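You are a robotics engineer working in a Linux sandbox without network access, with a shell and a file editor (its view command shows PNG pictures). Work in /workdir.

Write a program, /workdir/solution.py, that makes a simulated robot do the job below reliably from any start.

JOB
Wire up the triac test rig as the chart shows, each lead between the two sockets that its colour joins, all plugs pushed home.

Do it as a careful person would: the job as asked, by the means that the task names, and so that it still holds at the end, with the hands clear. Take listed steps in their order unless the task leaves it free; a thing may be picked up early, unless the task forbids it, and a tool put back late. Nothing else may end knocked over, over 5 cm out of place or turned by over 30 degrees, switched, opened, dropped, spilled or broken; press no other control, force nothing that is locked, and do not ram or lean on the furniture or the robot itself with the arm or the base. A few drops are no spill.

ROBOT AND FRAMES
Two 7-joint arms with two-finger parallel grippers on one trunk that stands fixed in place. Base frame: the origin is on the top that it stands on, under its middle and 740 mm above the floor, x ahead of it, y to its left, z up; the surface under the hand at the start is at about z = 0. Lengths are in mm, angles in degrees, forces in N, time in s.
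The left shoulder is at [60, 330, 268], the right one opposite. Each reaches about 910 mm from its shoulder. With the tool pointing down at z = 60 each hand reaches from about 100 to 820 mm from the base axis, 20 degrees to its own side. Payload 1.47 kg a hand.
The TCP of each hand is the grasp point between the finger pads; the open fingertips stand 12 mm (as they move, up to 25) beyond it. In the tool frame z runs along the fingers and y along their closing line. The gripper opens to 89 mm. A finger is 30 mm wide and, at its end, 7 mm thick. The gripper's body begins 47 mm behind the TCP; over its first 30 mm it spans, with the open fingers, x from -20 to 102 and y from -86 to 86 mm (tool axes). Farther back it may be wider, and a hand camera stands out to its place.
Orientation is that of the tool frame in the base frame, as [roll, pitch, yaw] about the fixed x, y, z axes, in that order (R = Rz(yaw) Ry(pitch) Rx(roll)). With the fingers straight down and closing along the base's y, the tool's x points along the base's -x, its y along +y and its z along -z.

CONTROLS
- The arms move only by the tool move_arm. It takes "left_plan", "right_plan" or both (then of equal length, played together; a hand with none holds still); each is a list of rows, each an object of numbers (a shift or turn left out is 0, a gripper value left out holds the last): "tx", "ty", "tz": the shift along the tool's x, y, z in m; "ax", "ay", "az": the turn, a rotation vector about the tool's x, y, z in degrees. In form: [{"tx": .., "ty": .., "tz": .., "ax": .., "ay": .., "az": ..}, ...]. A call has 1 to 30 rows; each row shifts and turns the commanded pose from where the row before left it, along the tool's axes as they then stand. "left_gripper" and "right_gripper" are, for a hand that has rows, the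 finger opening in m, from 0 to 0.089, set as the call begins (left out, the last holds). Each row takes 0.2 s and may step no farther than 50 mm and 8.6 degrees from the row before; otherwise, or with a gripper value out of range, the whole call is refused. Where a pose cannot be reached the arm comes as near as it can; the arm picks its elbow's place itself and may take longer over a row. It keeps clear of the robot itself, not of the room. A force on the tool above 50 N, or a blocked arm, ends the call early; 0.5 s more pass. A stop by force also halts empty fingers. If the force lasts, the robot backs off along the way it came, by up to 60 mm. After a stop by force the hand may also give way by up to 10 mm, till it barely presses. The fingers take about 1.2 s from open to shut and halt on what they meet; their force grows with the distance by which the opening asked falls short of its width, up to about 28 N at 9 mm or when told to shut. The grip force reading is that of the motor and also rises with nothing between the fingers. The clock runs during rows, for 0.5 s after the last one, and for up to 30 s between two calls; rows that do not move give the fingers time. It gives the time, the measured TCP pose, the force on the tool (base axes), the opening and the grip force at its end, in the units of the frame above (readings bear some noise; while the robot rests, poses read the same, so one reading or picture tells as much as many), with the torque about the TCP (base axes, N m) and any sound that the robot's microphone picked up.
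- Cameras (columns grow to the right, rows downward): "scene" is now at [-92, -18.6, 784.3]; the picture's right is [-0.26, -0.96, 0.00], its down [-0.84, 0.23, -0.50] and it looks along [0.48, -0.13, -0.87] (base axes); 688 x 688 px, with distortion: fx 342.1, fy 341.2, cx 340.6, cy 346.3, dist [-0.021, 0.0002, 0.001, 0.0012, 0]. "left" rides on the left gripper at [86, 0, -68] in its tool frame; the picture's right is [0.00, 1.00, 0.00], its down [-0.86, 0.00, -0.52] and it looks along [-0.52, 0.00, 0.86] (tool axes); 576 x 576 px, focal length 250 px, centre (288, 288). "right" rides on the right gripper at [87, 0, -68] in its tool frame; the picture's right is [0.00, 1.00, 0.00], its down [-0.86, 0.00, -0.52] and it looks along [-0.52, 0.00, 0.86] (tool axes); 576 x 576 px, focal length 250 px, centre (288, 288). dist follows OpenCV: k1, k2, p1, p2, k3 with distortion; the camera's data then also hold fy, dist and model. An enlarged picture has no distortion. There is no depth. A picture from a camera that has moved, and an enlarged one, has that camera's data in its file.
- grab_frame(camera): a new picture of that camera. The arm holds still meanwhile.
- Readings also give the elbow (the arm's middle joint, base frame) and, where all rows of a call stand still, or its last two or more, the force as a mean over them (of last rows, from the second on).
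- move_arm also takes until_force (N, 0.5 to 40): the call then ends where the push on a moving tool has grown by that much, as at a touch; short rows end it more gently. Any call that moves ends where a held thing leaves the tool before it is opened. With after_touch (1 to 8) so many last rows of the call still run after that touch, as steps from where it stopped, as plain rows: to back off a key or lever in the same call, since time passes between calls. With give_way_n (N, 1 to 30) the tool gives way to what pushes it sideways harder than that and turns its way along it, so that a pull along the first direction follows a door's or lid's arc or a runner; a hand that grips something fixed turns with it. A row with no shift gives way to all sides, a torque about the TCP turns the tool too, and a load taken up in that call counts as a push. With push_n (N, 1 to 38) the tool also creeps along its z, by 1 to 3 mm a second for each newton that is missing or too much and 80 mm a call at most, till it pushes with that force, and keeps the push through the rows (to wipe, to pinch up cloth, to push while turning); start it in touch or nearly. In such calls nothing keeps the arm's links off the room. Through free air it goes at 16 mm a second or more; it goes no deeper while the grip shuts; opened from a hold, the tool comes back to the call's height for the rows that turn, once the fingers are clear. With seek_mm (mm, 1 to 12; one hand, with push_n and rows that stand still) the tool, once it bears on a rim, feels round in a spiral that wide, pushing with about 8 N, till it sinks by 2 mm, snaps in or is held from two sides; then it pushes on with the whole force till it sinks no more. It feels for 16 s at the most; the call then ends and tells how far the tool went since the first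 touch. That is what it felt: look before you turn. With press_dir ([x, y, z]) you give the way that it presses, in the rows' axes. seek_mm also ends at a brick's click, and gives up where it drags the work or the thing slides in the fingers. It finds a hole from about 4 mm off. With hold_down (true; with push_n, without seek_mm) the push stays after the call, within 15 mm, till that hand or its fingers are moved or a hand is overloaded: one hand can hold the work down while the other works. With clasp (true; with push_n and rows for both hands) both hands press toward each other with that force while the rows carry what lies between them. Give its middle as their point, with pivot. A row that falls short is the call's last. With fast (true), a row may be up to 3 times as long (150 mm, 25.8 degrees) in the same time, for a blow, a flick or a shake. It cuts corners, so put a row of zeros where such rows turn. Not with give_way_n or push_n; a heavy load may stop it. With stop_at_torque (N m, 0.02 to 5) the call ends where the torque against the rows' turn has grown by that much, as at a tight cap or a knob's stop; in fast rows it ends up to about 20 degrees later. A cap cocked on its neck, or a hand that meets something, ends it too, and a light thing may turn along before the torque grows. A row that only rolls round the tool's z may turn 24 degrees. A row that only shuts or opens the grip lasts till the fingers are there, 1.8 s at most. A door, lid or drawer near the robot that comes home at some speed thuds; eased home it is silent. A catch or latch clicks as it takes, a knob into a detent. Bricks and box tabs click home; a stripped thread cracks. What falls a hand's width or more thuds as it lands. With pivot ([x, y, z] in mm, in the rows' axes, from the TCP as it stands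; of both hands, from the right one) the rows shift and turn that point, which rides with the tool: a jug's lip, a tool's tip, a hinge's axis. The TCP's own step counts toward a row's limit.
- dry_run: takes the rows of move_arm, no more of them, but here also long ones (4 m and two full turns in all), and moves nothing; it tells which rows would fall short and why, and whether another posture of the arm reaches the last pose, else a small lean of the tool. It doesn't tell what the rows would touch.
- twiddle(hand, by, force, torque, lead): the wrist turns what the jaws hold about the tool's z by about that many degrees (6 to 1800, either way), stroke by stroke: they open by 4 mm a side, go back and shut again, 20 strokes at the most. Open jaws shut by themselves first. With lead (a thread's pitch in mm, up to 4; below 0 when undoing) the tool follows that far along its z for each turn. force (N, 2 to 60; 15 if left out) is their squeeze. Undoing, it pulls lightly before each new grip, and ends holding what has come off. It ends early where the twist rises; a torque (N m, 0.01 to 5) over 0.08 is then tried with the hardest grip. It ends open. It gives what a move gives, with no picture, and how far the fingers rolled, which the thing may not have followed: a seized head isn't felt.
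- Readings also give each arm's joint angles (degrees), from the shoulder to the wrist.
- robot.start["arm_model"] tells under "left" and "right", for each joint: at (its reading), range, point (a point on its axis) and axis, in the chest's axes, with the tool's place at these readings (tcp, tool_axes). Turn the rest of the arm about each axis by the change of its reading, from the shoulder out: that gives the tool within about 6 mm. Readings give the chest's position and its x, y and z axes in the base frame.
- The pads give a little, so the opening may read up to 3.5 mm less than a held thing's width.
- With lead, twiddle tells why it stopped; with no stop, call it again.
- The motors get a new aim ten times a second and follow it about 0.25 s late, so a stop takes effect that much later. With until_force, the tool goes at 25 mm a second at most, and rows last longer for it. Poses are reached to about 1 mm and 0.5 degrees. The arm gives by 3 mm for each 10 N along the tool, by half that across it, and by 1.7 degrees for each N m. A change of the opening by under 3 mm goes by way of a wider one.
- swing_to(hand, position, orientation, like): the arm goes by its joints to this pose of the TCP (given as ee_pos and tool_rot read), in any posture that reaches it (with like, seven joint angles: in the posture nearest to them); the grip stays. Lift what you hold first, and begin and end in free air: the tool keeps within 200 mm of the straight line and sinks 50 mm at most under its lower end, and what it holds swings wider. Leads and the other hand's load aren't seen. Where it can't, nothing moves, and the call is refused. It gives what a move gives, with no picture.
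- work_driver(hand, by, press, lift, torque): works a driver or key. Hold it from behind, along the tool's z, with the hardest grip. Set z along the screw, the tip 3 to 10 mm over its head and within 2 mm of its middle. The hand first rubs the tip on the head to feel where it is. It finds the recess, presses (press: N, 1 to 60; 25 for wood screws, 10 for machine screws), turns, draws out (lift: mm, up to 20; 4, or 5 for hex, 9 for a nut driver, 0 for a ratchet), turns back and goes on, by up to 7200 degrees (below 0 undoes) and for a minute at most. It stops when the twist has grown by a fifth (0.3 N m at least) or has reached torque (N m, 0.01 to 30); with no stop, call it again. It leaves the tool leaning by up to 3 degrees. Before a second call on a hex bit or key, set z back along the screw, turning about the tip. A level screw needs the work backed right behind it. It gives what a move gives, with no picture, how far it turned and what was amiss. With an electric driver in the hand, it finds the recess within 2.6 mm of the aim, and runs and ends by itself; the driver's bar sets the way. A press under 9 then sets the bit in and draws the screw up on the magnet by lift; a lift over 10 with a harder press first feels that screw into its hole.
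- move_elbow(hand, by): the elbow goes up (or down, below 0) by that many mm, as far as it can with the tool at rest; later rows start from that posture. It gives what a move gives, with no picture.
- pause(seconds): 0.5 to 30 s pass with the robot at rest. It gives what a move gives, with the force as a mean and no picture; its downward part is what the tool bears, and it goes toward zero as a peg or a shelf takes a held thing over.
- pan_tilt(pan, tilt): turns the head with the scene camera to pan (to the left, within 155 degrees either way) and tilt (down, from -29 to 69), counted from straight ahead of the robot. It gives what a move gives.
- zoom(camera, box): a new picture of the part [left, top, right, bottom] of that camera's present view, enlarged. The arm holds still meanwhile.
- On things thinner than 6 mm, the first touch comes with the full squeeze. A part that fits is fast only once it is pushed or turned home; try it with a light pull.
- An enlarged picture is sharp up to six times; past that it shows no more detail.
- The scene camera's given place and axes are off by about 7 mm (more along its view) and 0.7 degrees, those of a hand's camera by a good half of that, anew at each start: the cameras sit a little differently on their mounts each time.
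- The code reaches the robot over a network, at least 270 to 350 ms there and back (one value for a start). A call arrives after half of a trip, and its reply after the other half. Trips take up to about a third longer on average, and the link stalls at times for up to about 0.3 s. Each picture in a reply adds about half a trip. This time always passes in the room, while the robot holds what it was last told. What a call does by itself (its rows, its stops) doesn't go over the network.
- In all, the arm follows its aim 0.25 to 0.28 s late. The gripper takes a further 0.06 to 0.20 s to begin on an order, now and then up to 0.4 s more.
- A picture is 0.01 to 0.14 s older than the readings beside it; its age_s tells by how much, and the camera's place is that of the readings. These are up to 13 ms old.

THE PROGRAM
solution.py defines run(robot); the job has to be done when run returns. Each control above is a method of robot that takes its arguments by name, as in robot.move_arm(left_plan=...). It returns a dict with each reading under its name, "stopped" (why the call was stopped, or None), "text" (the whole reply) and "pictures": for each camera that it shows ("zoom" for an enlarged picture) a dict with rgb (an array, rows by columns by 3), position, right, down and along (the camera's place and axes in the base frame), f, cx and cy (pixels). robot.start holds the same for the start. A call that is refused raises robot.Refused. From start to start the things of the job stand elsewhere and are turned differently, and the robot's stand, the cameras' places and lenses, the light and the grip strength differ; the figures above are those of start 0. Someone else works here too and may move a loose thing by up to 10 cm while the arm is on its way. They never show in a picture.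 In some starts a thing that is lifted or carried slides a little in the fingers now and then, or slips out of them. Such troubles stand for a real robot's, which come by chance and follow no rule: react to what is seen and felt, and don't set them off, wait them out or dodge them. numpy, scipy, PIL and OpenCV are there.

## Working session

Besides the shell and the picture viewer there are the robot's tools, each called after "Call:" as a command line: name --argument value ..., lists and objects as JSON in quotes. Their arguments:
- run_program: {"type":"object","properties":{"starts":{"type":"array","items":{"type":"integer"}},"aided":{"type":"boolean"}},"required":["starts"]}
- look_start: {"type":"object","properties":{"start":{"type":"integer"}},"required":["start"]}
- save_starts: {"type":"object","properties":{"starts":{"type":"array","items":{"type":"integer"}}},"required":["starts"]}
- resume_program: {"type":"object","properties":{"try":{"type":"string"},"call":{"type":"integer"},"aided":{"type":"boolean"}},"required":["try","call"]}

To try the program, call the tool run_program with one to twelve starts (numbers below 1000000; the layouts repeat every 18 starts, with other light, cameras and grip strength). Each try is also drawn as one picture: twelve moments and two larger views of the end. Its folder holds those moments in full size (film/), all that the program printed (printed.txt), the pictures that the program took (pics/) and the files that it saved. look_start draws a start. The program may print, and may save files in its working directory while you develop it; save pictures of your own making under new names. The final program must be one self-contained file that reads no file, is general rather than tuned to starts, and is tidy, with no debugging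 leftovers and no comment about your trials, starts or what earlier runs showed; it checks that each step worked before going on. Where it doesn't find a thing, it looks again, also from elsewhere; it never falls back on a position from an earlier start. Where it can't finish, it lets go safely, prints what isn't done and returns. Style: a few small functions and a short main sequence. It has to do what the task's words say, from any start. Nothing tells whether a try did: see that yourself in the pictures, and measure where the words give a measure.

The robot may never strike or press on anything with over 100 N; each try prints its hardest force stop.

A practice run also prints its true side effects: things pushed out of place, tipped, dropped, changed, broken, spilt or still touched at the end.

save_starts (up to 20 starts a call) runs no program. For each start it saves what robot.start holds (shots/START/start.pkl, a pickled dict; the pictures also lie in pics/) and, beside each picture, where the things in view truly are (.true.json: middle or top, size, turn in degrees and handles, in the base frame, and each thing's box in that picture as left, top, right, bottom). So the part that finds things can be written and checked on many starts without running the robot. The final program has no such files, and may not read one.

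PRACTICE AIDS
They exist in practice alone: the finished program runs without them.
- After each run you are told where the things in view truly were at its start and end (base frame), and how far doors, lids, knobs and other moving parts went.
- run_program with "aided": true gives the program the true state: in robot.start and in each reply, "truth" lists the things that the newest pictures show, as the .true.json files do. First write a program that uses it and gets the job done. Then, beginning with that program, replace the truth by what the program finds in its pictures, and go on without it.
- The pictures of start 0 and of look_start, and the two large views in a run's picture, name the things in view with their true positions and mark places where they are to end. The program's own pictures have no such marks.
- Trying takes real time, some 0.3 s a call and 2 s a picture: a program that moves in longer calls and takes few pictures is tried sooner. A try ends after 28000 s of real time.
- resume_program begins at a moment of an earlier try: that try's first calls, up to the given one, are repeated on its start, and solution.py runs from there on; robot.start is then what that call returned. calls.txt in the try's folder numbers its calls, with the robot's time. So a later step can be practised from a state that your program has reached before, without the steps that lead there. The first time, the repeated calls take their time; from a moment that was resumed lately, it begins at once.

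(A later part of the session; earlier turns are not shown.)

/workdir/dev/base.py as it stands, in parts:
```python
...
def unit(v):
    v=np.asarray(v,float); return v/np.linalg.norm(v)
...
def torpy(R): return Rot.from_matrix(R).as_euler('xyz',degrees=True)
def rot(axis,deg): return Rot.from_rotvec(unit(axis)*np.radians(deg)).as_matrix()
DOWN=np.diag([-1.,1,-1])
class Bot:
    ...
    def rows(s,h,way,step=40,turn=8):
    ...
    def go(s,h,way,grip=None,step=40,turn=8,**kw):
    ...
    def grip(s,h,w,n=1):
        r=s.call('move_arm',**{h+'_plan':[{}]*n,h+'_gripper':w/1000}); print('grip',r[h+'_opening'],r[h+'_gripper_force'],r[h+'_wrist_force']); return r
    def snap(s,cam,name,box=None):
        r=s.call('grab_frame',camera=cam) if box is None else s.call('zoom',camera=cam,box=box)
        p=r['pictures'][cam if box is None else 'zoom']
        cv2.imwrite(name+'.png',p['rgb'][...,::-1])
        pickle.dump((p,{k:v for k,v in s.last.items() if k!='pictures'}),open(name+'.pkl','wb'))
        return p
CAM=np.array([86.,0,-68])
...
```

Call:
run_program --starts '[0]' --aided true

```text
start 0: the program ran to its end; ended at 14 s after 13 calls; force stops 0; side effects: none; picture: runs/003_start0/film.png
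truly, at the start (base frame, mm): black lead middle [484.0, 129.0, 3.0]; black plug middle [386.0, 146.0, 6.0], turned -89.0 degrees; black plug middle [386.0, 108.0, 6.0], turned -89.0 degrees; blue lead middle [303.0, 0.0, 3.0]; blue plug middle [205.0, 19.0, 6.0], turned -90.0 degrees; blue plug middle [205.0, -19.0, 6.0], turned -90.0 degrees; green lead middle [405.0, 26.0, 3.0]; green plug middle [308.0, 50.0, 6.0], turned -93.0 degrees; green plug middle [307.0, 12.0, 6.0], turned -93.0 degrees; red lead middle [291.0, -301.0, 3.0]; red plug middle [193.0, -276.0, 6.0], turned -89.0 degrees; red plug middle [194.0, -314.0, 6.0], turned -89.0 degrees; yellow lead middle [351.0, -400.0, 4.0]; yellow plug middle [251.0, -392.0, 6.0], turned -85.0 degrees; yellow plug middle [258.0, -430.0, 6.0], turned -84.0 degrees; purple lead middle [346.0, -447.0, 4.0]
truly, at the end (base frame, mm): black lead middle [484.0, 129.0, 3.0]; black plug middle [386.0, 146.0, 6.0], turned -89.0 degrees; black plug middle [386.0, 108.0, 6.0], turned -89.0 degrees; blue lead middle [303.0, 0.0, 3.0]; blue plug middle [205.0, 19.0, 6.0], turned -90.0 degrees; blue plug middle [205.0, -19.0, 6.0], turned -90.0 degrees; green lead middle [405.0, 26.0, 3.0]; green plug middle [308.0, 50.0, 6.0], turned -93.0 degrees; green plug middle [307.0, 12.0, 6.0], turned -93.0 degrees; red lead middle [291.0, -301.0, 3.0]; red plug middle [193.0, -276.0, 6.0], turned -89.0 degrees; red plug middle [194.0, -314.0, 6.0], turned -89.0 degrees; yellow lead middle [351.0, -400.0, 4.0]; yellow plug middle [251.0, -392.0, 6.0], turned -85.0 degrees; yellow plug middle [258.0, -430.0, 6.0], turned -84.0 degrees; purple lead middle [346.0, -447.0, 4.0]
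.1, 80.0, -132.5]
left_elbow: [102.1, 286.5, 558.3]
right_ee_pos: [330.0, -398.9, 360.0]
right_tool_rot: [180.0, 0.1, -180.0]
right_wrist_force: [0.0, -0.5, -0.2]
right_ft_torque: [0.01, 0.02, -0.03]
right_opening: 88.8
right_gripper_force: 0.0
right_joint angles: [-53.4, -43.9, 24.0, 127.8, 16.5, 93.2, 145.3]
right_elbow: [-24.0, -182.2, 515.8]
right joints allow a turn about the tool's z of: [80.0, -360.0]
chest position: [-0.1, -0.1, 268.1]
chest axes: [[1.0, 0.0, 0.0], [0.0, 1.0, 0.0], [0.0, 0.0, 1.0]]
head pan, tilt: [-15.3, 60.2]
dict_keys(['stopped', 'text', 'time_s', 'left_ee_pos', 'left_tool_rot', 'left_wrist_force', 'left_ft_torque', 'left_opening', 'left_gripper_force', 'left_joint angles', 'left_elbow', 'right_ee_pos', 'right_tool_rot', 'right_wrist_force', 'right_ft_torque', 'right_opening', 'right_gripper_force', 'right_joint angles', 'right_elbow', "right joints allow a turn about the tool's z of", 'chest position', 'chest axes', 'head pan, tilt', 'truth', 'pictures']) dict_keys([])
left at [ 339.8 -130.1  228. ] err [ 1.11 -0.1   0.58] 0.35 F [0.2, -0.5, 0.1] open 88.9 q [41.9, 30.8, 8.9, 76.8, 19.0, 93.5, -132.0] t 2.8
left at [ 369.8 -128.1  129.8] err [1.11 1.9  2.38] 0.26 F [1.1, 0.9, -0.1] open 88.9 q [40.4, 38.9, 8.9, 79.7, 17.1, 83.4, -137.1] t 5.3
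left at [235.3  -0.5 124.3] err [-3.39 -0.5  -3.12] 0.55 F [-0.4, 0.9, 0.0] open 88.9 q [40.1, 5.6, 9.1, 129.3, 23.9, 67.9, -143.9] t 7.8
left at [240.3  -0.6  68.4] err [ 1.61 -0.6   0.98] 0.28 F [-0.2, -0.2, -0.3] open 88.9 q [39.8, 13.4, 9.5, 130.1, 24.3, 60.3, -147.3] t 9.1
left at [299.5  98.4 250.1] err [-0.5 -1.6  0.1] 0.24 F [-0.3, -0.6, 1.0] open 88.9 q [35.5, -27.9, 7.4, 139.3, 3.7, 68.5, -139.2] t 12.3
time_s: 12.3
left_ee_pos: [299.5, 98.4, 250.1]
left_tool_rot: [179.9, -0.1, -179.8]
left_wrist_force: [-0.3, -0.6, 1.0]
left_ft_torque: [0.0, 0.05, 0.02]
left_opening: 88.9
left_gripper_force: 0.0
left_joint angles: [35.5, -27.9, 7.4, 139.3, 3.7, 68.5, -139.2]
left_elbow: [-16.3, 377.4, 552.0]
right_ee_pos: [330.1, -398.7, 359.8]
right_tool_rot: [180.0, 0.0, -180.0]
right_wrist_force: [0.2, -0.4, -0.3]
right_ft_torque: [0.01, -0.01, 0.01]
right_opening: 88.8
right_gripper_force: 0.1
right_joint angles: [-53.5, -43.8, 24.1, 127.8, 16.4, 93.3, 145.4]
right_elbow: [-24.0, -182.2, 515.8]
left joints allow a turn about the tool's z of: [40.0, -360.0]
chest position: [-0.1, -0.1, 268.1]
chest axes: [[1.0, 0.0001, 0.0], [-0.0001, 1.0, 0.0], [0.0, 0.0, 1.0]]
head pan, tilt: [-15.3, 60.2]
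```

```bash
cd /workdir; ls -R runs/003_start0 | head -80; cat runs/003_start0/calls.txt | cut -c1-200
```

```text
runs/003_start0:
calls.txt
film
film.png
pics
plug.pkl
plug.png
plugz.pkl
plugz.png
printed.txt
rig.pkl
rig.png
rig2.pkl
rig2.png
rigz.pkl
rigz.png
sc.pkl
sc.png
scz.pkl
scz.png
solution.py

runs/003_start0/film:
00_0s.png
01_0s.png
02_5s.png
03_5s.png
04_5s.png
05_12s.png
06_12s.png
07_13s.png
08_13s.png
09_13s.png
10_14s.png
11_14s.png

runs/003_start0/pics:
000_left.json
000_left.png
000_right.json
000_right.png
000_scene.json
000_scene.png
003_left.json
003_left.png
004_zoom.json
004_zoom.png
007_left.json
007_left.png
010_left.json
010_left.png
011_zoom.json
011_zoom.png
014_scene.json
014_scene.png
015_zoom.json
015_zoom.png
1 1.0 s move_arm
2 2.8 s move_arm
3 3.1 s grab_frame
4 3.6 s zoom
5 5.3 s move_arm
6 5.6 s grab_frame
7 7.8 s move_arm
8 9.1 s move_arm
9 9.4 s grab_frame
10 10.0 s zoom
11 12.3 s move_arm
12 12.7 s grab_frame
13 13.2 s zoom
```

```bash
cd /workdir; cat > dev/mont.py <<'EOF'
import cv2,sys,numpy as np
# usage: mont.py out cols size files...
out,cols,size=sys.argv[1],int(sys.argv[2]),int(sys.argv[3])
ims=[]
for f in sys.argv[4:]:
    im=cv2.imread(f); h,w=im.shape[:2]; k=size/max(h,w)
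    im=cv2.resize(im,(int(w*k),int(h*k)),interpolation=cv2.INTER_AREA if k<1 else cv2.INTER_CUBIC)
    c=np.zeros((size,size,3),np.uint8); c[:im.shape[0],:im.shape[1]]=im
    cv2.putText(c,f.split('/')[-1][:-4],(3,14),0,0.5,(0,255,255),1); ims.append(c)
while len(ims)%cols: ims.append(np.zeros_like(ims[0]))
cv2.imwrite(out,np.vstack([np.hstack(ims[i:i+cols]) for i in range(0,len(ims),cols)]))
EOF
cd runs/003_start0; python3 ../../dev/mont.py /tmp/m.png 3 620 rig.png rigz.png rig2.png plug.png plugz.png scz.png; python3 -c "
import cv2; print(cv2.imread('rigz.png').shape,cv2.imread('scz.png').shape)"; cat pics/004_zoom.json
```

```text
(576, 576, 3) (688, 688, 3)
{"position": [301.6, -130.1, 330.0], "right": [0.0019, 1.0, -0.0004], "down": [1.0, -0.0019, -0.0029], "along": [-0.0029, -0.0004, -1.0], "f": 500.5, "cx": 288.0, "cy": 176.0, "age_s": 0.039}
```

View /tmp/m.png

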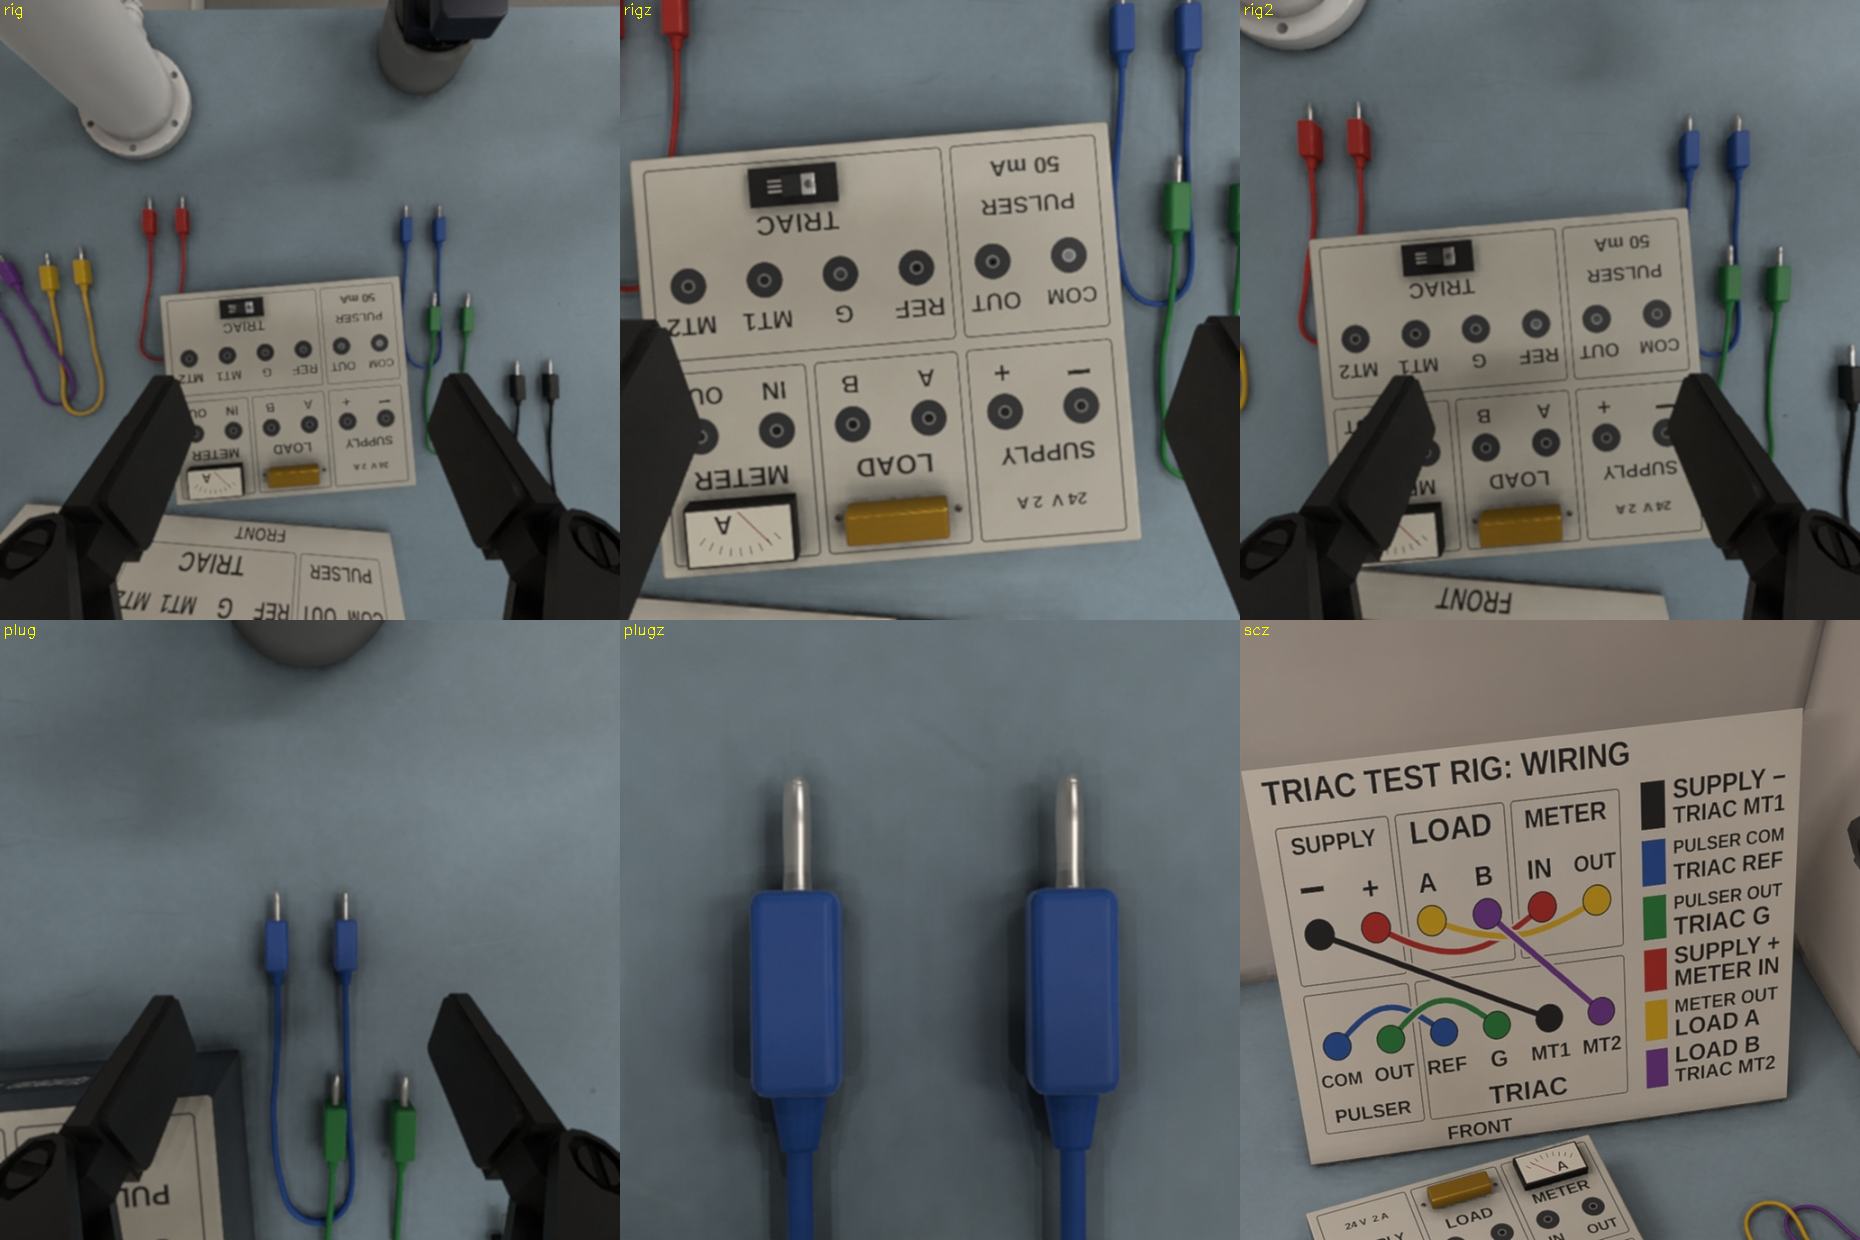

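View /workdir/runs/003_start0/film.png

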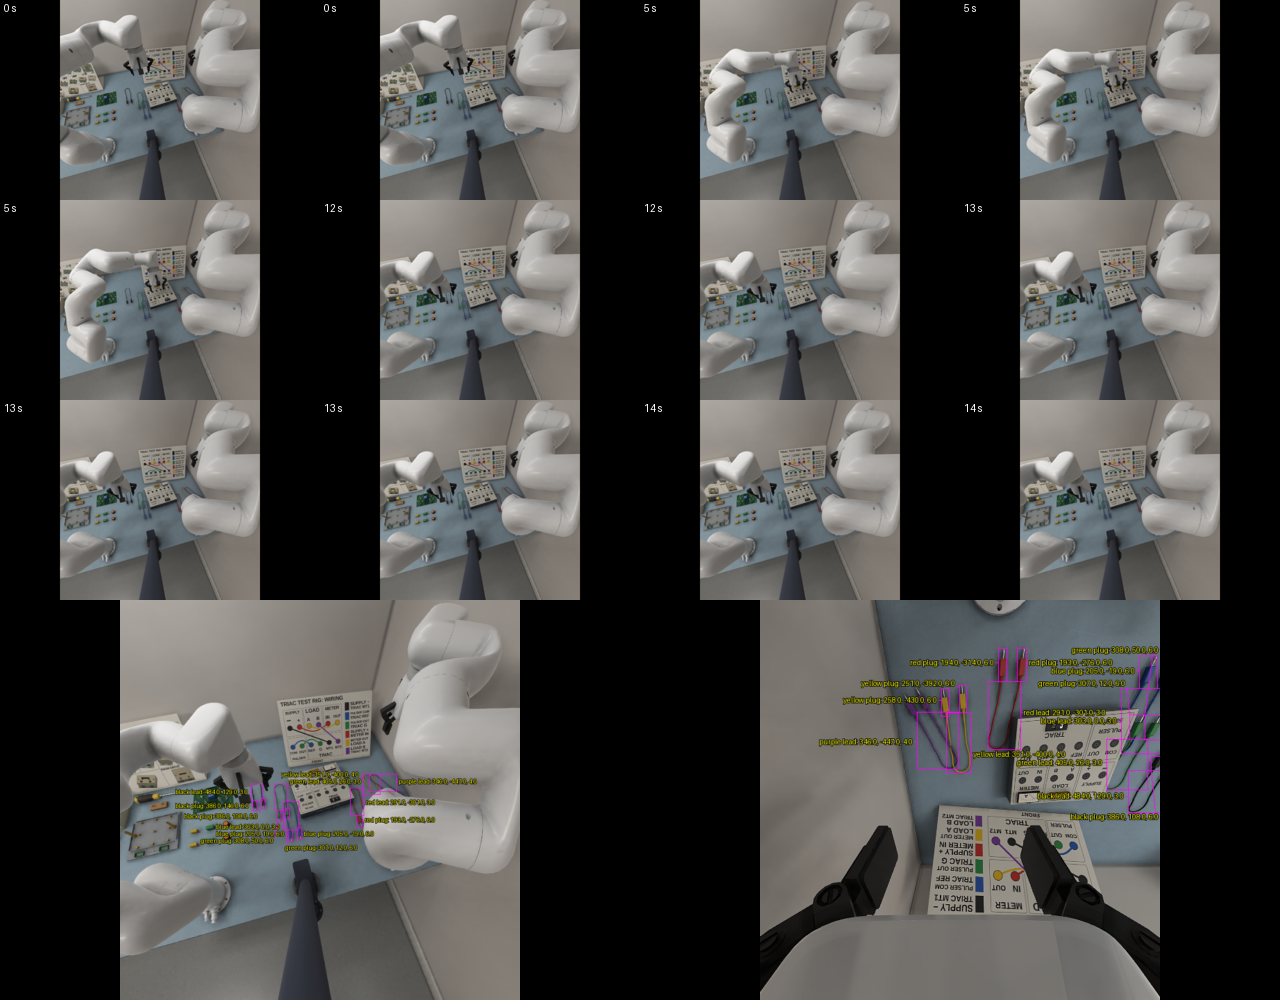

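```bash
cd /workdir
cat > dev/e2.py <<'EOF'
def look_at(c,target,up):
    # tool pose such that the hand camera at c looks at target, picture-down near `up`
    a=unit(np.array(target,float)-c); d=np.array(up,float); d=unit(d-a*(d@a)); r=np.cross(d,a)
    Rc=np.array([r,d,a]).T
    Tc=np.array([[0,1,0],[-.8567,0,-.5157],[-.5157,0,.8567]]).T
    R=Rc@Tc.T
    return np.array(c,float)-R@CAM,R
def run(robot):
    b=Bot(robot)
    b.go('left',[([330,60,300],DOWN)])
    p,R=look_at([330,-260,330],[330,60,330],[0,0,-1])
    print(p,torpy(R))
    r=robot.swing_to(hand='right',position=list(p),orientation=list(torpy(R))); b.last=r; print(r['text'])
    b.snap('right','g_side_open',[144,100,432,388])
    b.grip('left',12); b.grip('left',12,3)
    b.snap('right','g_side_12',[144,100,432,388])
    b.snap('left','own12')
    b.go('left',[([330,60,300],rot([0,0,1],90)@DOWN)])
    b.snap('right','g_front_12',[144,100,432,388])
    b.snap('right','g_front_12z',[240,250,336,346])
    b.grip('left',30); b.grip('left',30,3)
    b.snap('right','g_front_30',[144,100,432,388])
    b.snap('left','own30')
    b.grip('left',89); b.grip('left',89,3)
    b.snap('right','g_front_89',[144,100,432,388])
    b.snap('right','g_all')
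    b.snap('scene','sc')
    p,R=look_at([130,-120,130],[300,-120,30],[0,0,-1])
    r=robot.dry_run(right_plan=b.rows('right',[(p,R)],400,80)); print(r['text'])
EOF
cat dev/base.py dev/e2.py > solution.py
```

```text
(no output)
```

Call:
run_program --starts '[1]'

```text
start 1: the program crashed; ended at 2 s after 2 calls; force stops 0; side effects: none; picture: runs/004_start1/film.png
truly, at the start (base frame, mm): black lead middle [358.0, 200.0, 3.0]; black plug middle [270.0, 246.0, 6.0], turned -106.0 degrees; black plug middle [259.0, 209.0, 6.0], turned -106.0 degrees; blue lead middle [455.0, 103.0, 3.0]; blue plug middle [359.0, 115.0, 6.0], turned -86.0 degrees; blue plug middle [362.0, 77.0, 6.0], turned -86.0 degrees; green lead middle [244.0, -112.0, 3.0]; green plug middle [174.0, -42.0, 6.0], turned -124.0 degrees; green plug middle [152.0, -74.0, 6.0], turned -124.0 degrees; red lead middle [357.0, -234.0, 3.0]; red plug middle [260.0, -254.0, 6.0], turned -67.0 degrees; red plug middle [274.0, -289.0, 6.0], turned -67.0 degrees; yellow lead middle [253.0, -310.0, 3.0]; yellow plug middle [153.0, -292.0, 6.0], turned -69.0 degrees; yellow plug middle [167.0, -327.0, 6.0], turned -69.0 degrees; purple lead middle [363.0, -372.0, 3.0]
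truly, at the end (base frame, mm): black lead middle [358.0, 200.0, 3.0]; black plug middle [270.0, 246.0, 6.0], turned -106.0 degrees; black plug middle [259.0, 209.0, 6.0], turned -106.0 degrees; blue lead middle [455.0, 103.0, 3.0]; blue plug middle [359.0, 115.0, 6.0], turned -86.0 degrees; blue plug middle [362.0, 77.0, 6.0], turned -86.0 degrees; green lead middle [244.0, -112.0, 3.0]; green plug middle [174.0, -42.0, 6.0], turned -124.0 degrees; green plug middle [152.0, -74.0, 6.0], turned -124.0 degrees; red lead middle [357.0, -234.0, 3.0]; red plug middle [260.0, -254.0, 6.0], turned -67.0 degrees; red plug middle [274.0, -289.0, 6.0], turned -67.0 degrees; yellow lead middle [253.0, -310.0, 3.0]; yellow plug middle [153.0, -292.0, 6.0], turned -69.0 degrees; yellow plug middle [167.0, -327.0, 6.0], turned -69.0 degrees; purple lead middle [363.0, -372.0, 3.0]
left at [329.4  60.2 300. ] err [-0.6  0.2  0. ] 0.00 F [-0.5, -0.2, 0.9] open 88.7 q [38.8, -19.1, 5.3, 124.2, 1.8, 74.8, -136.6] t 1.2
[ 330.   -157.39  291.39] [  0.   -58.95 -90.  ]
Traceback (most recent call last):
  File "solution.py", line 63, in run
    r=robot.swing_to(hand='right',position=list(p),orientation=list(torpy(R))); b.last=r; print(r['text'])
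Refused: it found no way there; nothing moved
```

```bash
cd /workdir; cat > dev/kin.py <<'EOF'
import pickle,numpy as np
from scipy.spatial.transform import Rotation as Rot
np.set_printoptions(precision=2, suppress=True, linewidth=160)
def zero(m):
    P=np.array(m['point']);A=np.array(m['axis']);q=-np.radians(m['at'])
    R=np.eye(3);t=np.zeros(3);out=[]
    for i in range(7):
        p=R@P[i]+t;a=R@A[i];out.append((p,a))
        D=Rot.from_rotvec(a/np.linalg.norm(a)*q[i]).as_matrix(); R=D@R; t=D@(t-p)+p
    return out,R@m['tcp']+t,R@np.array(m['tool_axes']).T
for s in (0,5,9):
  st=pickle.load(open(f'shots/{s}/start.pkl','rb'))
  print(st['chest position'],st['chest axes'])
  for h in('left','right'):
    o,t,R=zero(st['arm_model'][h])
    print(h,[(list(np.round(p,1).tolist()),list(np.round(a,2).tolist())) for p,a in o],t,R.round(2).tolist())
EOF
python3 dev/kin.py
sed -i 's/\[330,60,330\],\[0,0,-1\]/[330,60,330],[0,0,1]/; s/\[300,-120,30\],\[0,0,-1\]/[300,-120,30],[0,0,1]/' dev/e2.py; cat dev/base.py dev/e2.py > solution.py
```

```text
[-0.1, -0.1, 268.1] [[1.0, 0.0, 0.0], [0.0, 1.0, 0.0], [0.0, 0.0, 1.0]]
left [([60.0, 330.0, 0.0], [0.0, 0.0, -1.0]), ([60.0, 330.0, 0.0], [-0.0, 1.0, 0.0]), ([60.0, 330.0, 293.0], [-0.0, 0.0, -1.0]), ([112.5, 330.0, 293.0], [-0.0, 1.0, -0.0]), ([35.0, 330.0, 635.5], [0.0, 0.0, -1.0]), ([35.0, 330.0, 635.5], [-0.0, 1.0, -0.0]), ([-40.9, 330.0, 732.5], [0.0, -0.0, -1.0])] [-40.93 330.01 882.34] [[-1.0, 0.0, -0.0], [-0.0, -1.0, 0.0], [-0.0, 0.0, 1.0]]
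right [([60.0, -330.0, 0.0], [0.0, 0.0, 1.0]), ([60.0, -330.0, 0.0], [-0.0, 1.0, 0.0]), ([60.0, -330.0, 293.0], [-0.0, 0.0, 1.0]), ([112.5, -330.0, 293.0], [0.0, 1.0, -0.0]), ([34.9, -330.0, 635.5], [-0.0, 0.0, 1.0]), ([34.9, -330.0, 635.5], [0.0, 1.0, -0.0]), ([-41.2, -329.9, 732.5], [-0.0, 0.0, 1.0])] [ -41.19 -329.91  882.32] [[-1.0, -0.0, -0.0], [0.0, -1.0, 0.0], [-0.0, 0.0, 1.0]]
[-0.2, -0.0, 268.2] [[1.0, 0.0, 0.0], [0.0, 1.0, 0.0], [0.0, 0.0, 1.0]]
left [([60.0, 330.0, 0.0], [0.0, 0.0, -1.0]), ([60.0, 330.0, 0.0], [0.0, 1.0, 0.0]), ([60.0, 330.0, 293.0], [0.0, -0.0, -1.0]), ([112.5, 330.0, 293.1], [0.0, 1.0, 0.0]), ([35.1, 330.1, 635.6], [-0.0, -0.0, -1.0]), ([35.1, 330.1, 635.6], [0.0, 1.0, -0.0]), ([-41.0, 330.0, 732.6], [0.0, -0.0, -1.0])] [-41.03 329.94 882.37] [[-1.0, -0.0, -0.0], [0.0, -1.0, 0.0], [-0.0, 0.0, 1.0]]
right [([60.0, -330.0, 0.0], [0.0, 0.0, 1.0]), ([60.0, -330.0, 0.0], [-0.0, 1.0, 0.0]), ([60.0, -330.0, 293.0], [-0.0, -0.0, 1.0]), ([112.5, -330.0, 293.0], [0.0, 1.0, 0.0]), ([35.0, -330.0, 635.4], [-0.0, -0.0, 1.0]), ([35.0, -330.0, 635.4], [-0.0, 1.0, 0.0]), ([-41.0, -330.0, 732.4], [0.0, -0.0, 1.0])] [ -41.02 -330.02  882.24] [[-1.0, -0.0, 0.0], [0.0, -1.0, -0.0], [0.0, -0.0, 1.0]]
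[-0.2, 0.1, 268.0] [[1.0, 0.0, 0.0], [0.0, 1.0, 0.0], [0.0, 0.0, 1.0]]
left [([60.0, 330.0, 0.0], [0.0, 0.0, -1.0]), ([60.0, 330.0, 0.0], [-0.0, 1.0, 0.0]), ([60.0, 330.0, 293.1], [-0.0, -0.0, -1.0]), ([112.5, 330.0, 293.0], [0.0, 1.0, 0.0]), ([35.0, 330.0, 635.5], [-0.0, 0.0, -1.0]), ([35.0, 330.0, 635.5], [0.0, 1.0, 0.0]), ([-40.9, 330.0, 732.4], [-0.0, 0.0, -1.0])] [-40.78 329.98 882.24] [[-1.0, -0.0, 0.0], [0.0, -1.0, -0.0], [0.0, -0.0, 1.0]]
right [([60.0, -330.0, 0.0], [0.0, 0.0, 1.0]), ([60.0, -330.0, 0.0], [-0.0, 1.0, 0.0]), ([60.0, -330.0, 293.0], [-0.0, 0.0, 1.0]), ([112.6, -330.0, 293.0], [0.0, 1.0, -0.0]), ([35.0, -330.0, 635.5], [0.0, 0.0, 1.0]), ([35.0, -330.0, 635.5], [0.0, 1.0, -0.0]), ([-40.9, -330.0, 732.5], [0.0, 0.0, 1.0])] [ -40.79 -329.97  882.31] [[-1.0, -0.0, 0.0], [0.0, -1.0, 0.0], [0.0, 0.0, 1.0]]
```

Call:
run_program --starts '[1]' --aided true

```text
start 1: the program ran to its end; ended at 24 s after 20 calls; force stops 0; side effects: none; picture: runs/005_start1/film.png
truly, at the start (base frame, mm): black lead middle [358.0, 200.0, 3.0]; black plug middle [270.0, 246.0, 6.0], turned -106.0 degrees; black plug middle [259.0, 209.0, 6.0], turned -106.0 degrees; blue lead middle [455.0, 103.0, 3.0]; blue plug middle [359.0, 115.0, 6.0], turned -86.0 degrees; blue plug middle [362.0, 77.0, 6.0], turned -86.0 degrees; green lead middle [244.0, -112.0, 3.0]; green plug middle [174.0, -42.0, 6.0], turned -124.0 degrees; green plug middle [152.0, -74.0, 6.0], turned -124.0 degrees; red lead middle [357.0, -234.0, 3.0]; red plug middle [260.0, -254.0, 6.0], turned -67.0 degrees; red plug middle [274.0, -289.0, 6.0], turned -67.0 degrees; yellow lead middle [253.0, -310.0, 3.0]; yellow plug middle [153.0, -292.0, 6.0], turned -69.0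 degrees; yellow plug middle [167.0, -327.0, 6.0], turned -69.0 degrees; purple lead middle [363.0, -372.0, 3.0]
truly, at the end (base frame, mm): black lead middle [358.0, 200.0, 3.0]; black plug middle [270.0, 246.0, 6.0], turned -106.0 degrees; black plug middle [259.0, 209.0, 6.0], turned -106.0 degrees; blue lead middle [455.0, 103.0, 3.0]; blue plug middle [359.0, 115.0, 6.0], turned -86.0 degrees; blue plug middle [362.0, 77.0, 6.0], turned -86.0 degrees; green lead middle [244.0, -112.0, 3.0]; green plug middle [174.0, -42.0, 6.0], turned -124.0 degrees; green plug middle [152.0, -74.0, 6.0], turned -124.0 degrees; red lead middle [357.0, -234.0, 3.0]; red plug middle [260.0, -254.0, 6.0], turned -67.0 degrees; red plug middle [274.0, -289.0, 6.0], turned -67.0 degrees; yellow lead middle [253.0, -310.0, 3.0]; yellow plug middle [153.0, -292.0, 6.0], turned -69.0 degrees; purple lead middle [363.0, -372.0, 3.0]; purple plug middle [265.0, -391.0, 6.0], turned -69.0 degrees
left at [329.6  59.9 299.4] err [-0.4 -0.1 -0.6] 0.10 F [-0.5, -0.2, 0.8] open 88.7 q [38.8, -18.9, 5.4, 124.2, 1.9, 74.7, -136.6] t 1.2
[ 330.   -157.39  368.61] [-180.     58.95  -90.  ]
time_s: 4.5
left_ee_pos: [329.6, 60.0, 299.4]
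left_tool_rot: [180.0, 0.0, 180.0]
left_wrist_force: [-0.2, 0.5, 0.8]
left_ft_torque: [0.0, 0.03, 0.02]
left_opening: 88.7
left_gripper_force: 0.1
left_joint angles: [38.8, -19.0, 5.4, 124.2, 1.8, 74.7, -136.5]
left_elbow: [23.9, 353.2, 562.8]
right_ee_pos: [334.8, -167.0, 364.3]
right_tool_rot: [176.4, 54.7, -96.2]
right_wrist_force: [-0.3, -0.6, 0.1]
right_ft_torque: [-0.03, -0.01, 0.01]
right_opening: 88.7
right_gripper_force: 0.0
right_joint angles: [3.3, -42.0, -7.2, 145.0, 50.7, 81.8, 82.2]
right_elbow: [-96.8, -345.8, 520.5]
the right forearm leant on something, up to 59 N
chest position: [-0.1, -0.0, 268.0]
chest axes: [[1.0, 0.0, 0.0], [0.0, 1.0, 0.0], [0.0, 0.0, 1.0]]
head pan, tilt: [-14.0, 62.3]
hardest press of base, trunk or arm so far: 57 N
stops so far: 1
stopped (right hand): the arm was blocked (forearm on something outside); the commanded pose is now the measured one
grip 12.1 0.1 [0.3, -0.2, 0.2]
grip 12.1 0.1 [-0.5, 0.2, -0.2]
left at [329.1  60.1 300.2] err [-0.9  0.1  0.2] 0.10 F [0.9, 1.1, 0.1] open 12.1 q [26.1, -19.8, 16.2, 124.1, 5.7, 75.2, -50.2] t 12.8
grip 30.0 0.1 [-0.7, 1.0, -0.8]
grip 30.0 0.1 [-0.3, 0.5, 0.0]
grip 88.5 0.2 [-0.8, -0.6, 0.3]
grip 88.5 0.0 [0.6, -0.7, -0.4]
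right hand would fall short: row 2 (row 2: the arm would meet the robot's body; short by 138.0 mm and 44.0 degrees; another posture of the arm reaches the last pose)
```

```bash
cd /workdir/runs/005_start1; python3 ../../dev/mont.py /tmp/m.png 3 620 g_side_open.png g_side_12.png own12.png g_front_12.png g_front_12z.png g_front_30.png g_front_89.png g_all.png sc.png
```

```text
(no output)
```

View /tmp/m.png

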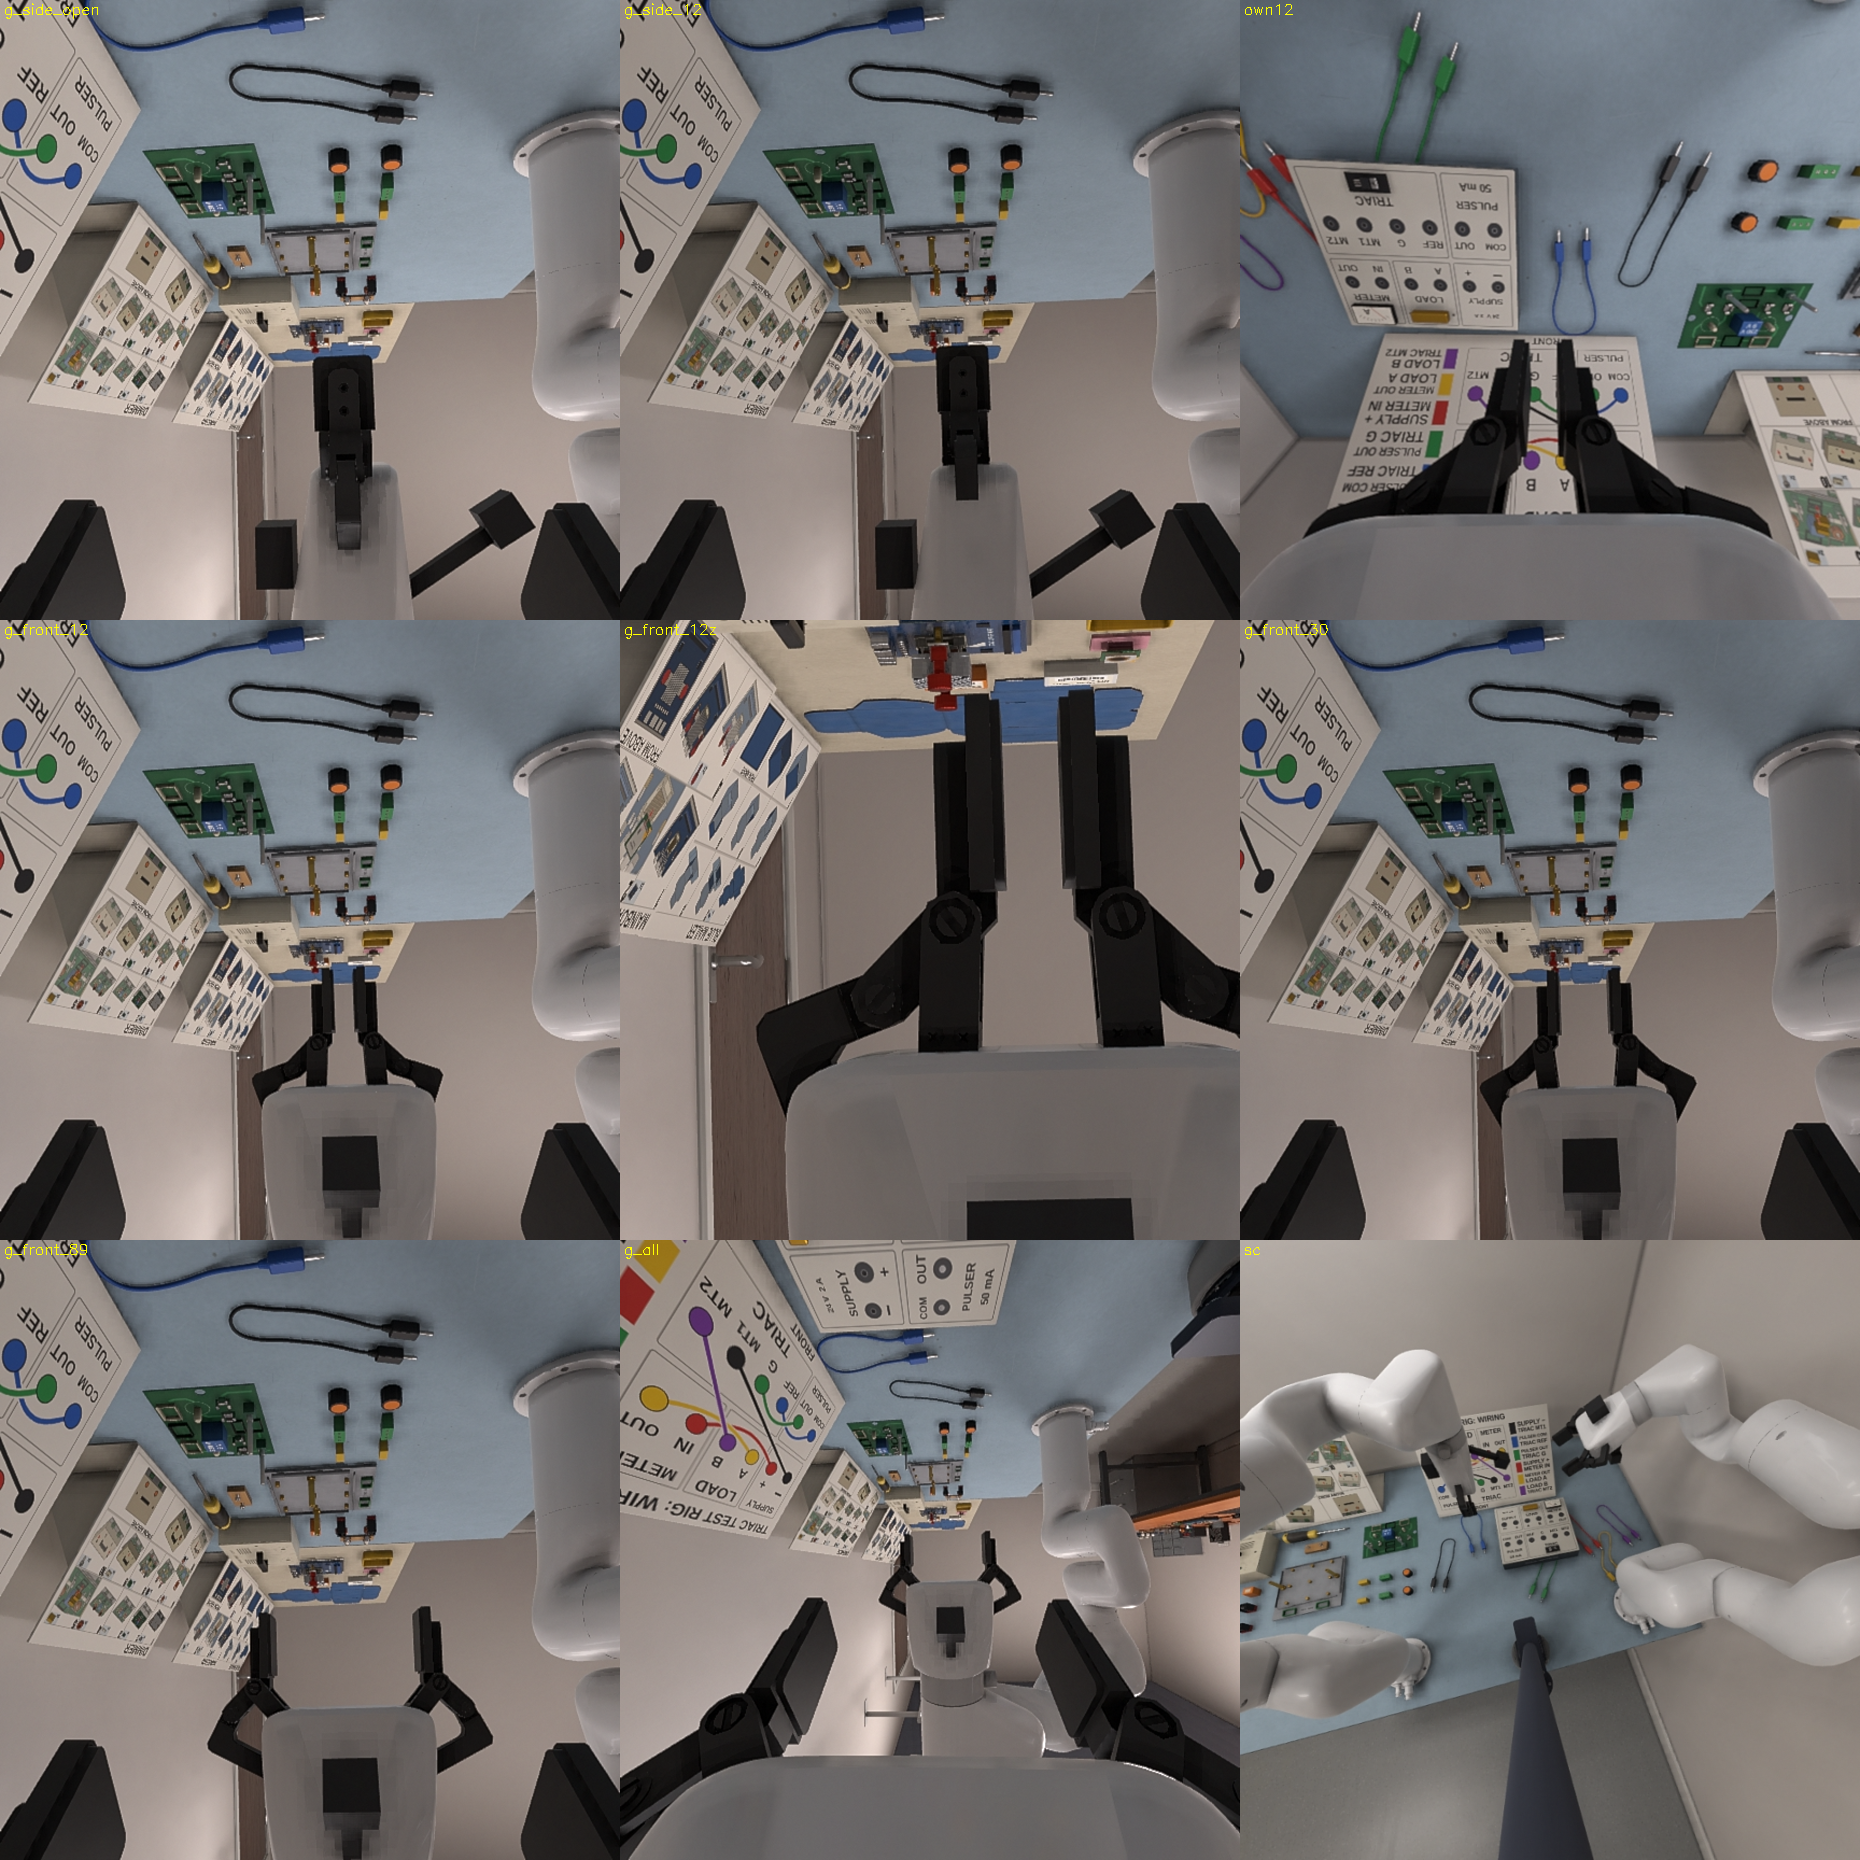

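```bash
cd /workdir; cat > dev/vis.py <<'EOF'
import numpy as np, cv2, pickle, json
from scipy.spatial.transform import Rotation as Rot
np.set_printoptions(precision=2, suppress=True, linewidth=160)
def proj(p,X):
    d=np.asarray(X,float)-p['position']; z=d@np.array(p['along']); z=np.where(z>1,z,np.nan)
    x=d@np.array(p['right'])/z; y=d@np.array(p['down'])/z
    if 'dist' in p:
        k1,k2,p1,p2,k3=p['dist']; r=x*x+y*y; g=1+k1*r+k2*r*r
        x,y=x*g+2*p1*x*y+p2*(r+2*x*x),y*g+p1*(r+2*y*y)+2*p2*x*y
    return np.stack([p['f']*x+p['cx'],p.get('fy',p['f'])*y+p['cy']],-1)
def rect(p,o,u,v,ur,vr,k,grid=0,gain=1):
    a=np.arange(ur[0],ur[1],1/k); b=np.arange(vr[0],vr[1],1/k)
    X=np.array(o,float)+a[None,:,None]*np.array(u,float)+b[:,None,None]*np.array(v,float)
    m=np.nan_to_num(proj(p,X),nan=-10).astype(np.float32)-0.5
    im=cv2.remap(p['rgb'][...,::-1].copy(),m[...,0],m[...,1],cv2.INTER_CUBIC)
    if gain!=1: im=(255*(im/255)**(1/gain)).astype(np.uint8)
    if grid:
        o2=im.copy()
        for g in np.arange(np.ceil(ur[0]/grid)*grid,ur[1],grid):
            x=int((g-ur[0])*k); cv2.line(o2,(x,0),(x,9999),(0,255,255),1); cv2.putText(im,'%d'%g,(x+1,10),0,0.35,(0,0,255)); cv2.putText(o2,'%d'%g,(x+1,10),0,0.35,(0,0,255))
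        for g in np.arange(np.ceil(vr[0]/grid)*grid,vr[1],grid):
            y=int((g-vr[0])*k); cv2.line(o2,(0,y),(9999,y),(0,255,255),1); cv2.putText(im,'%d'%g,(0,y-1),0,0.35,(0,0,255)); cv2.putText(o2,'%d'%g,(0,y-1),0,0.35,(0,0,255))
        im=cv2.addWeighted(im,.7,o2,.3,0)
    return im
def load(f): return pickle.load(open(f,'rb'))
def pose(r,h): return np.array(r[h+'_ee_pos']),Rot.from_euler('xyz',r[h+'_tool_rot'],degrees=True).as_matrix()
EOF
python3 -c "
from dev.vis import *
d='runs/005_start1/'
ims=[]
for n,ax in (('g_side_12',0),('g_front_12',1),('g_front_30',1)):
    p,r=load(d+n+'.pkl'); o,R=pose(r,'left')
    ims.append(rect(p,o,R[:,ax],R[:,2],(-70,110) if ax==0 else (-70,70),(-130,40),4,10,1.8))
cv2.imwrite('/tmp/a.png',np.hstack(ims))
ims=[]
for s in (0,1,9,15,4,10):
    st=load(f'shots/{s}/start.pkl')
    ims.append(rect(st['pictures']['right'],[0,0,0],[0,-1,0],[-1,0,0],(-100,700),(-850,-50),0.75,50))
cv2.imwrite('/tmp/b.png',np.vstack([np.hstack(ims[:3]),np.hstack(ims[3:])]))
"
```

```text
(no output)
```

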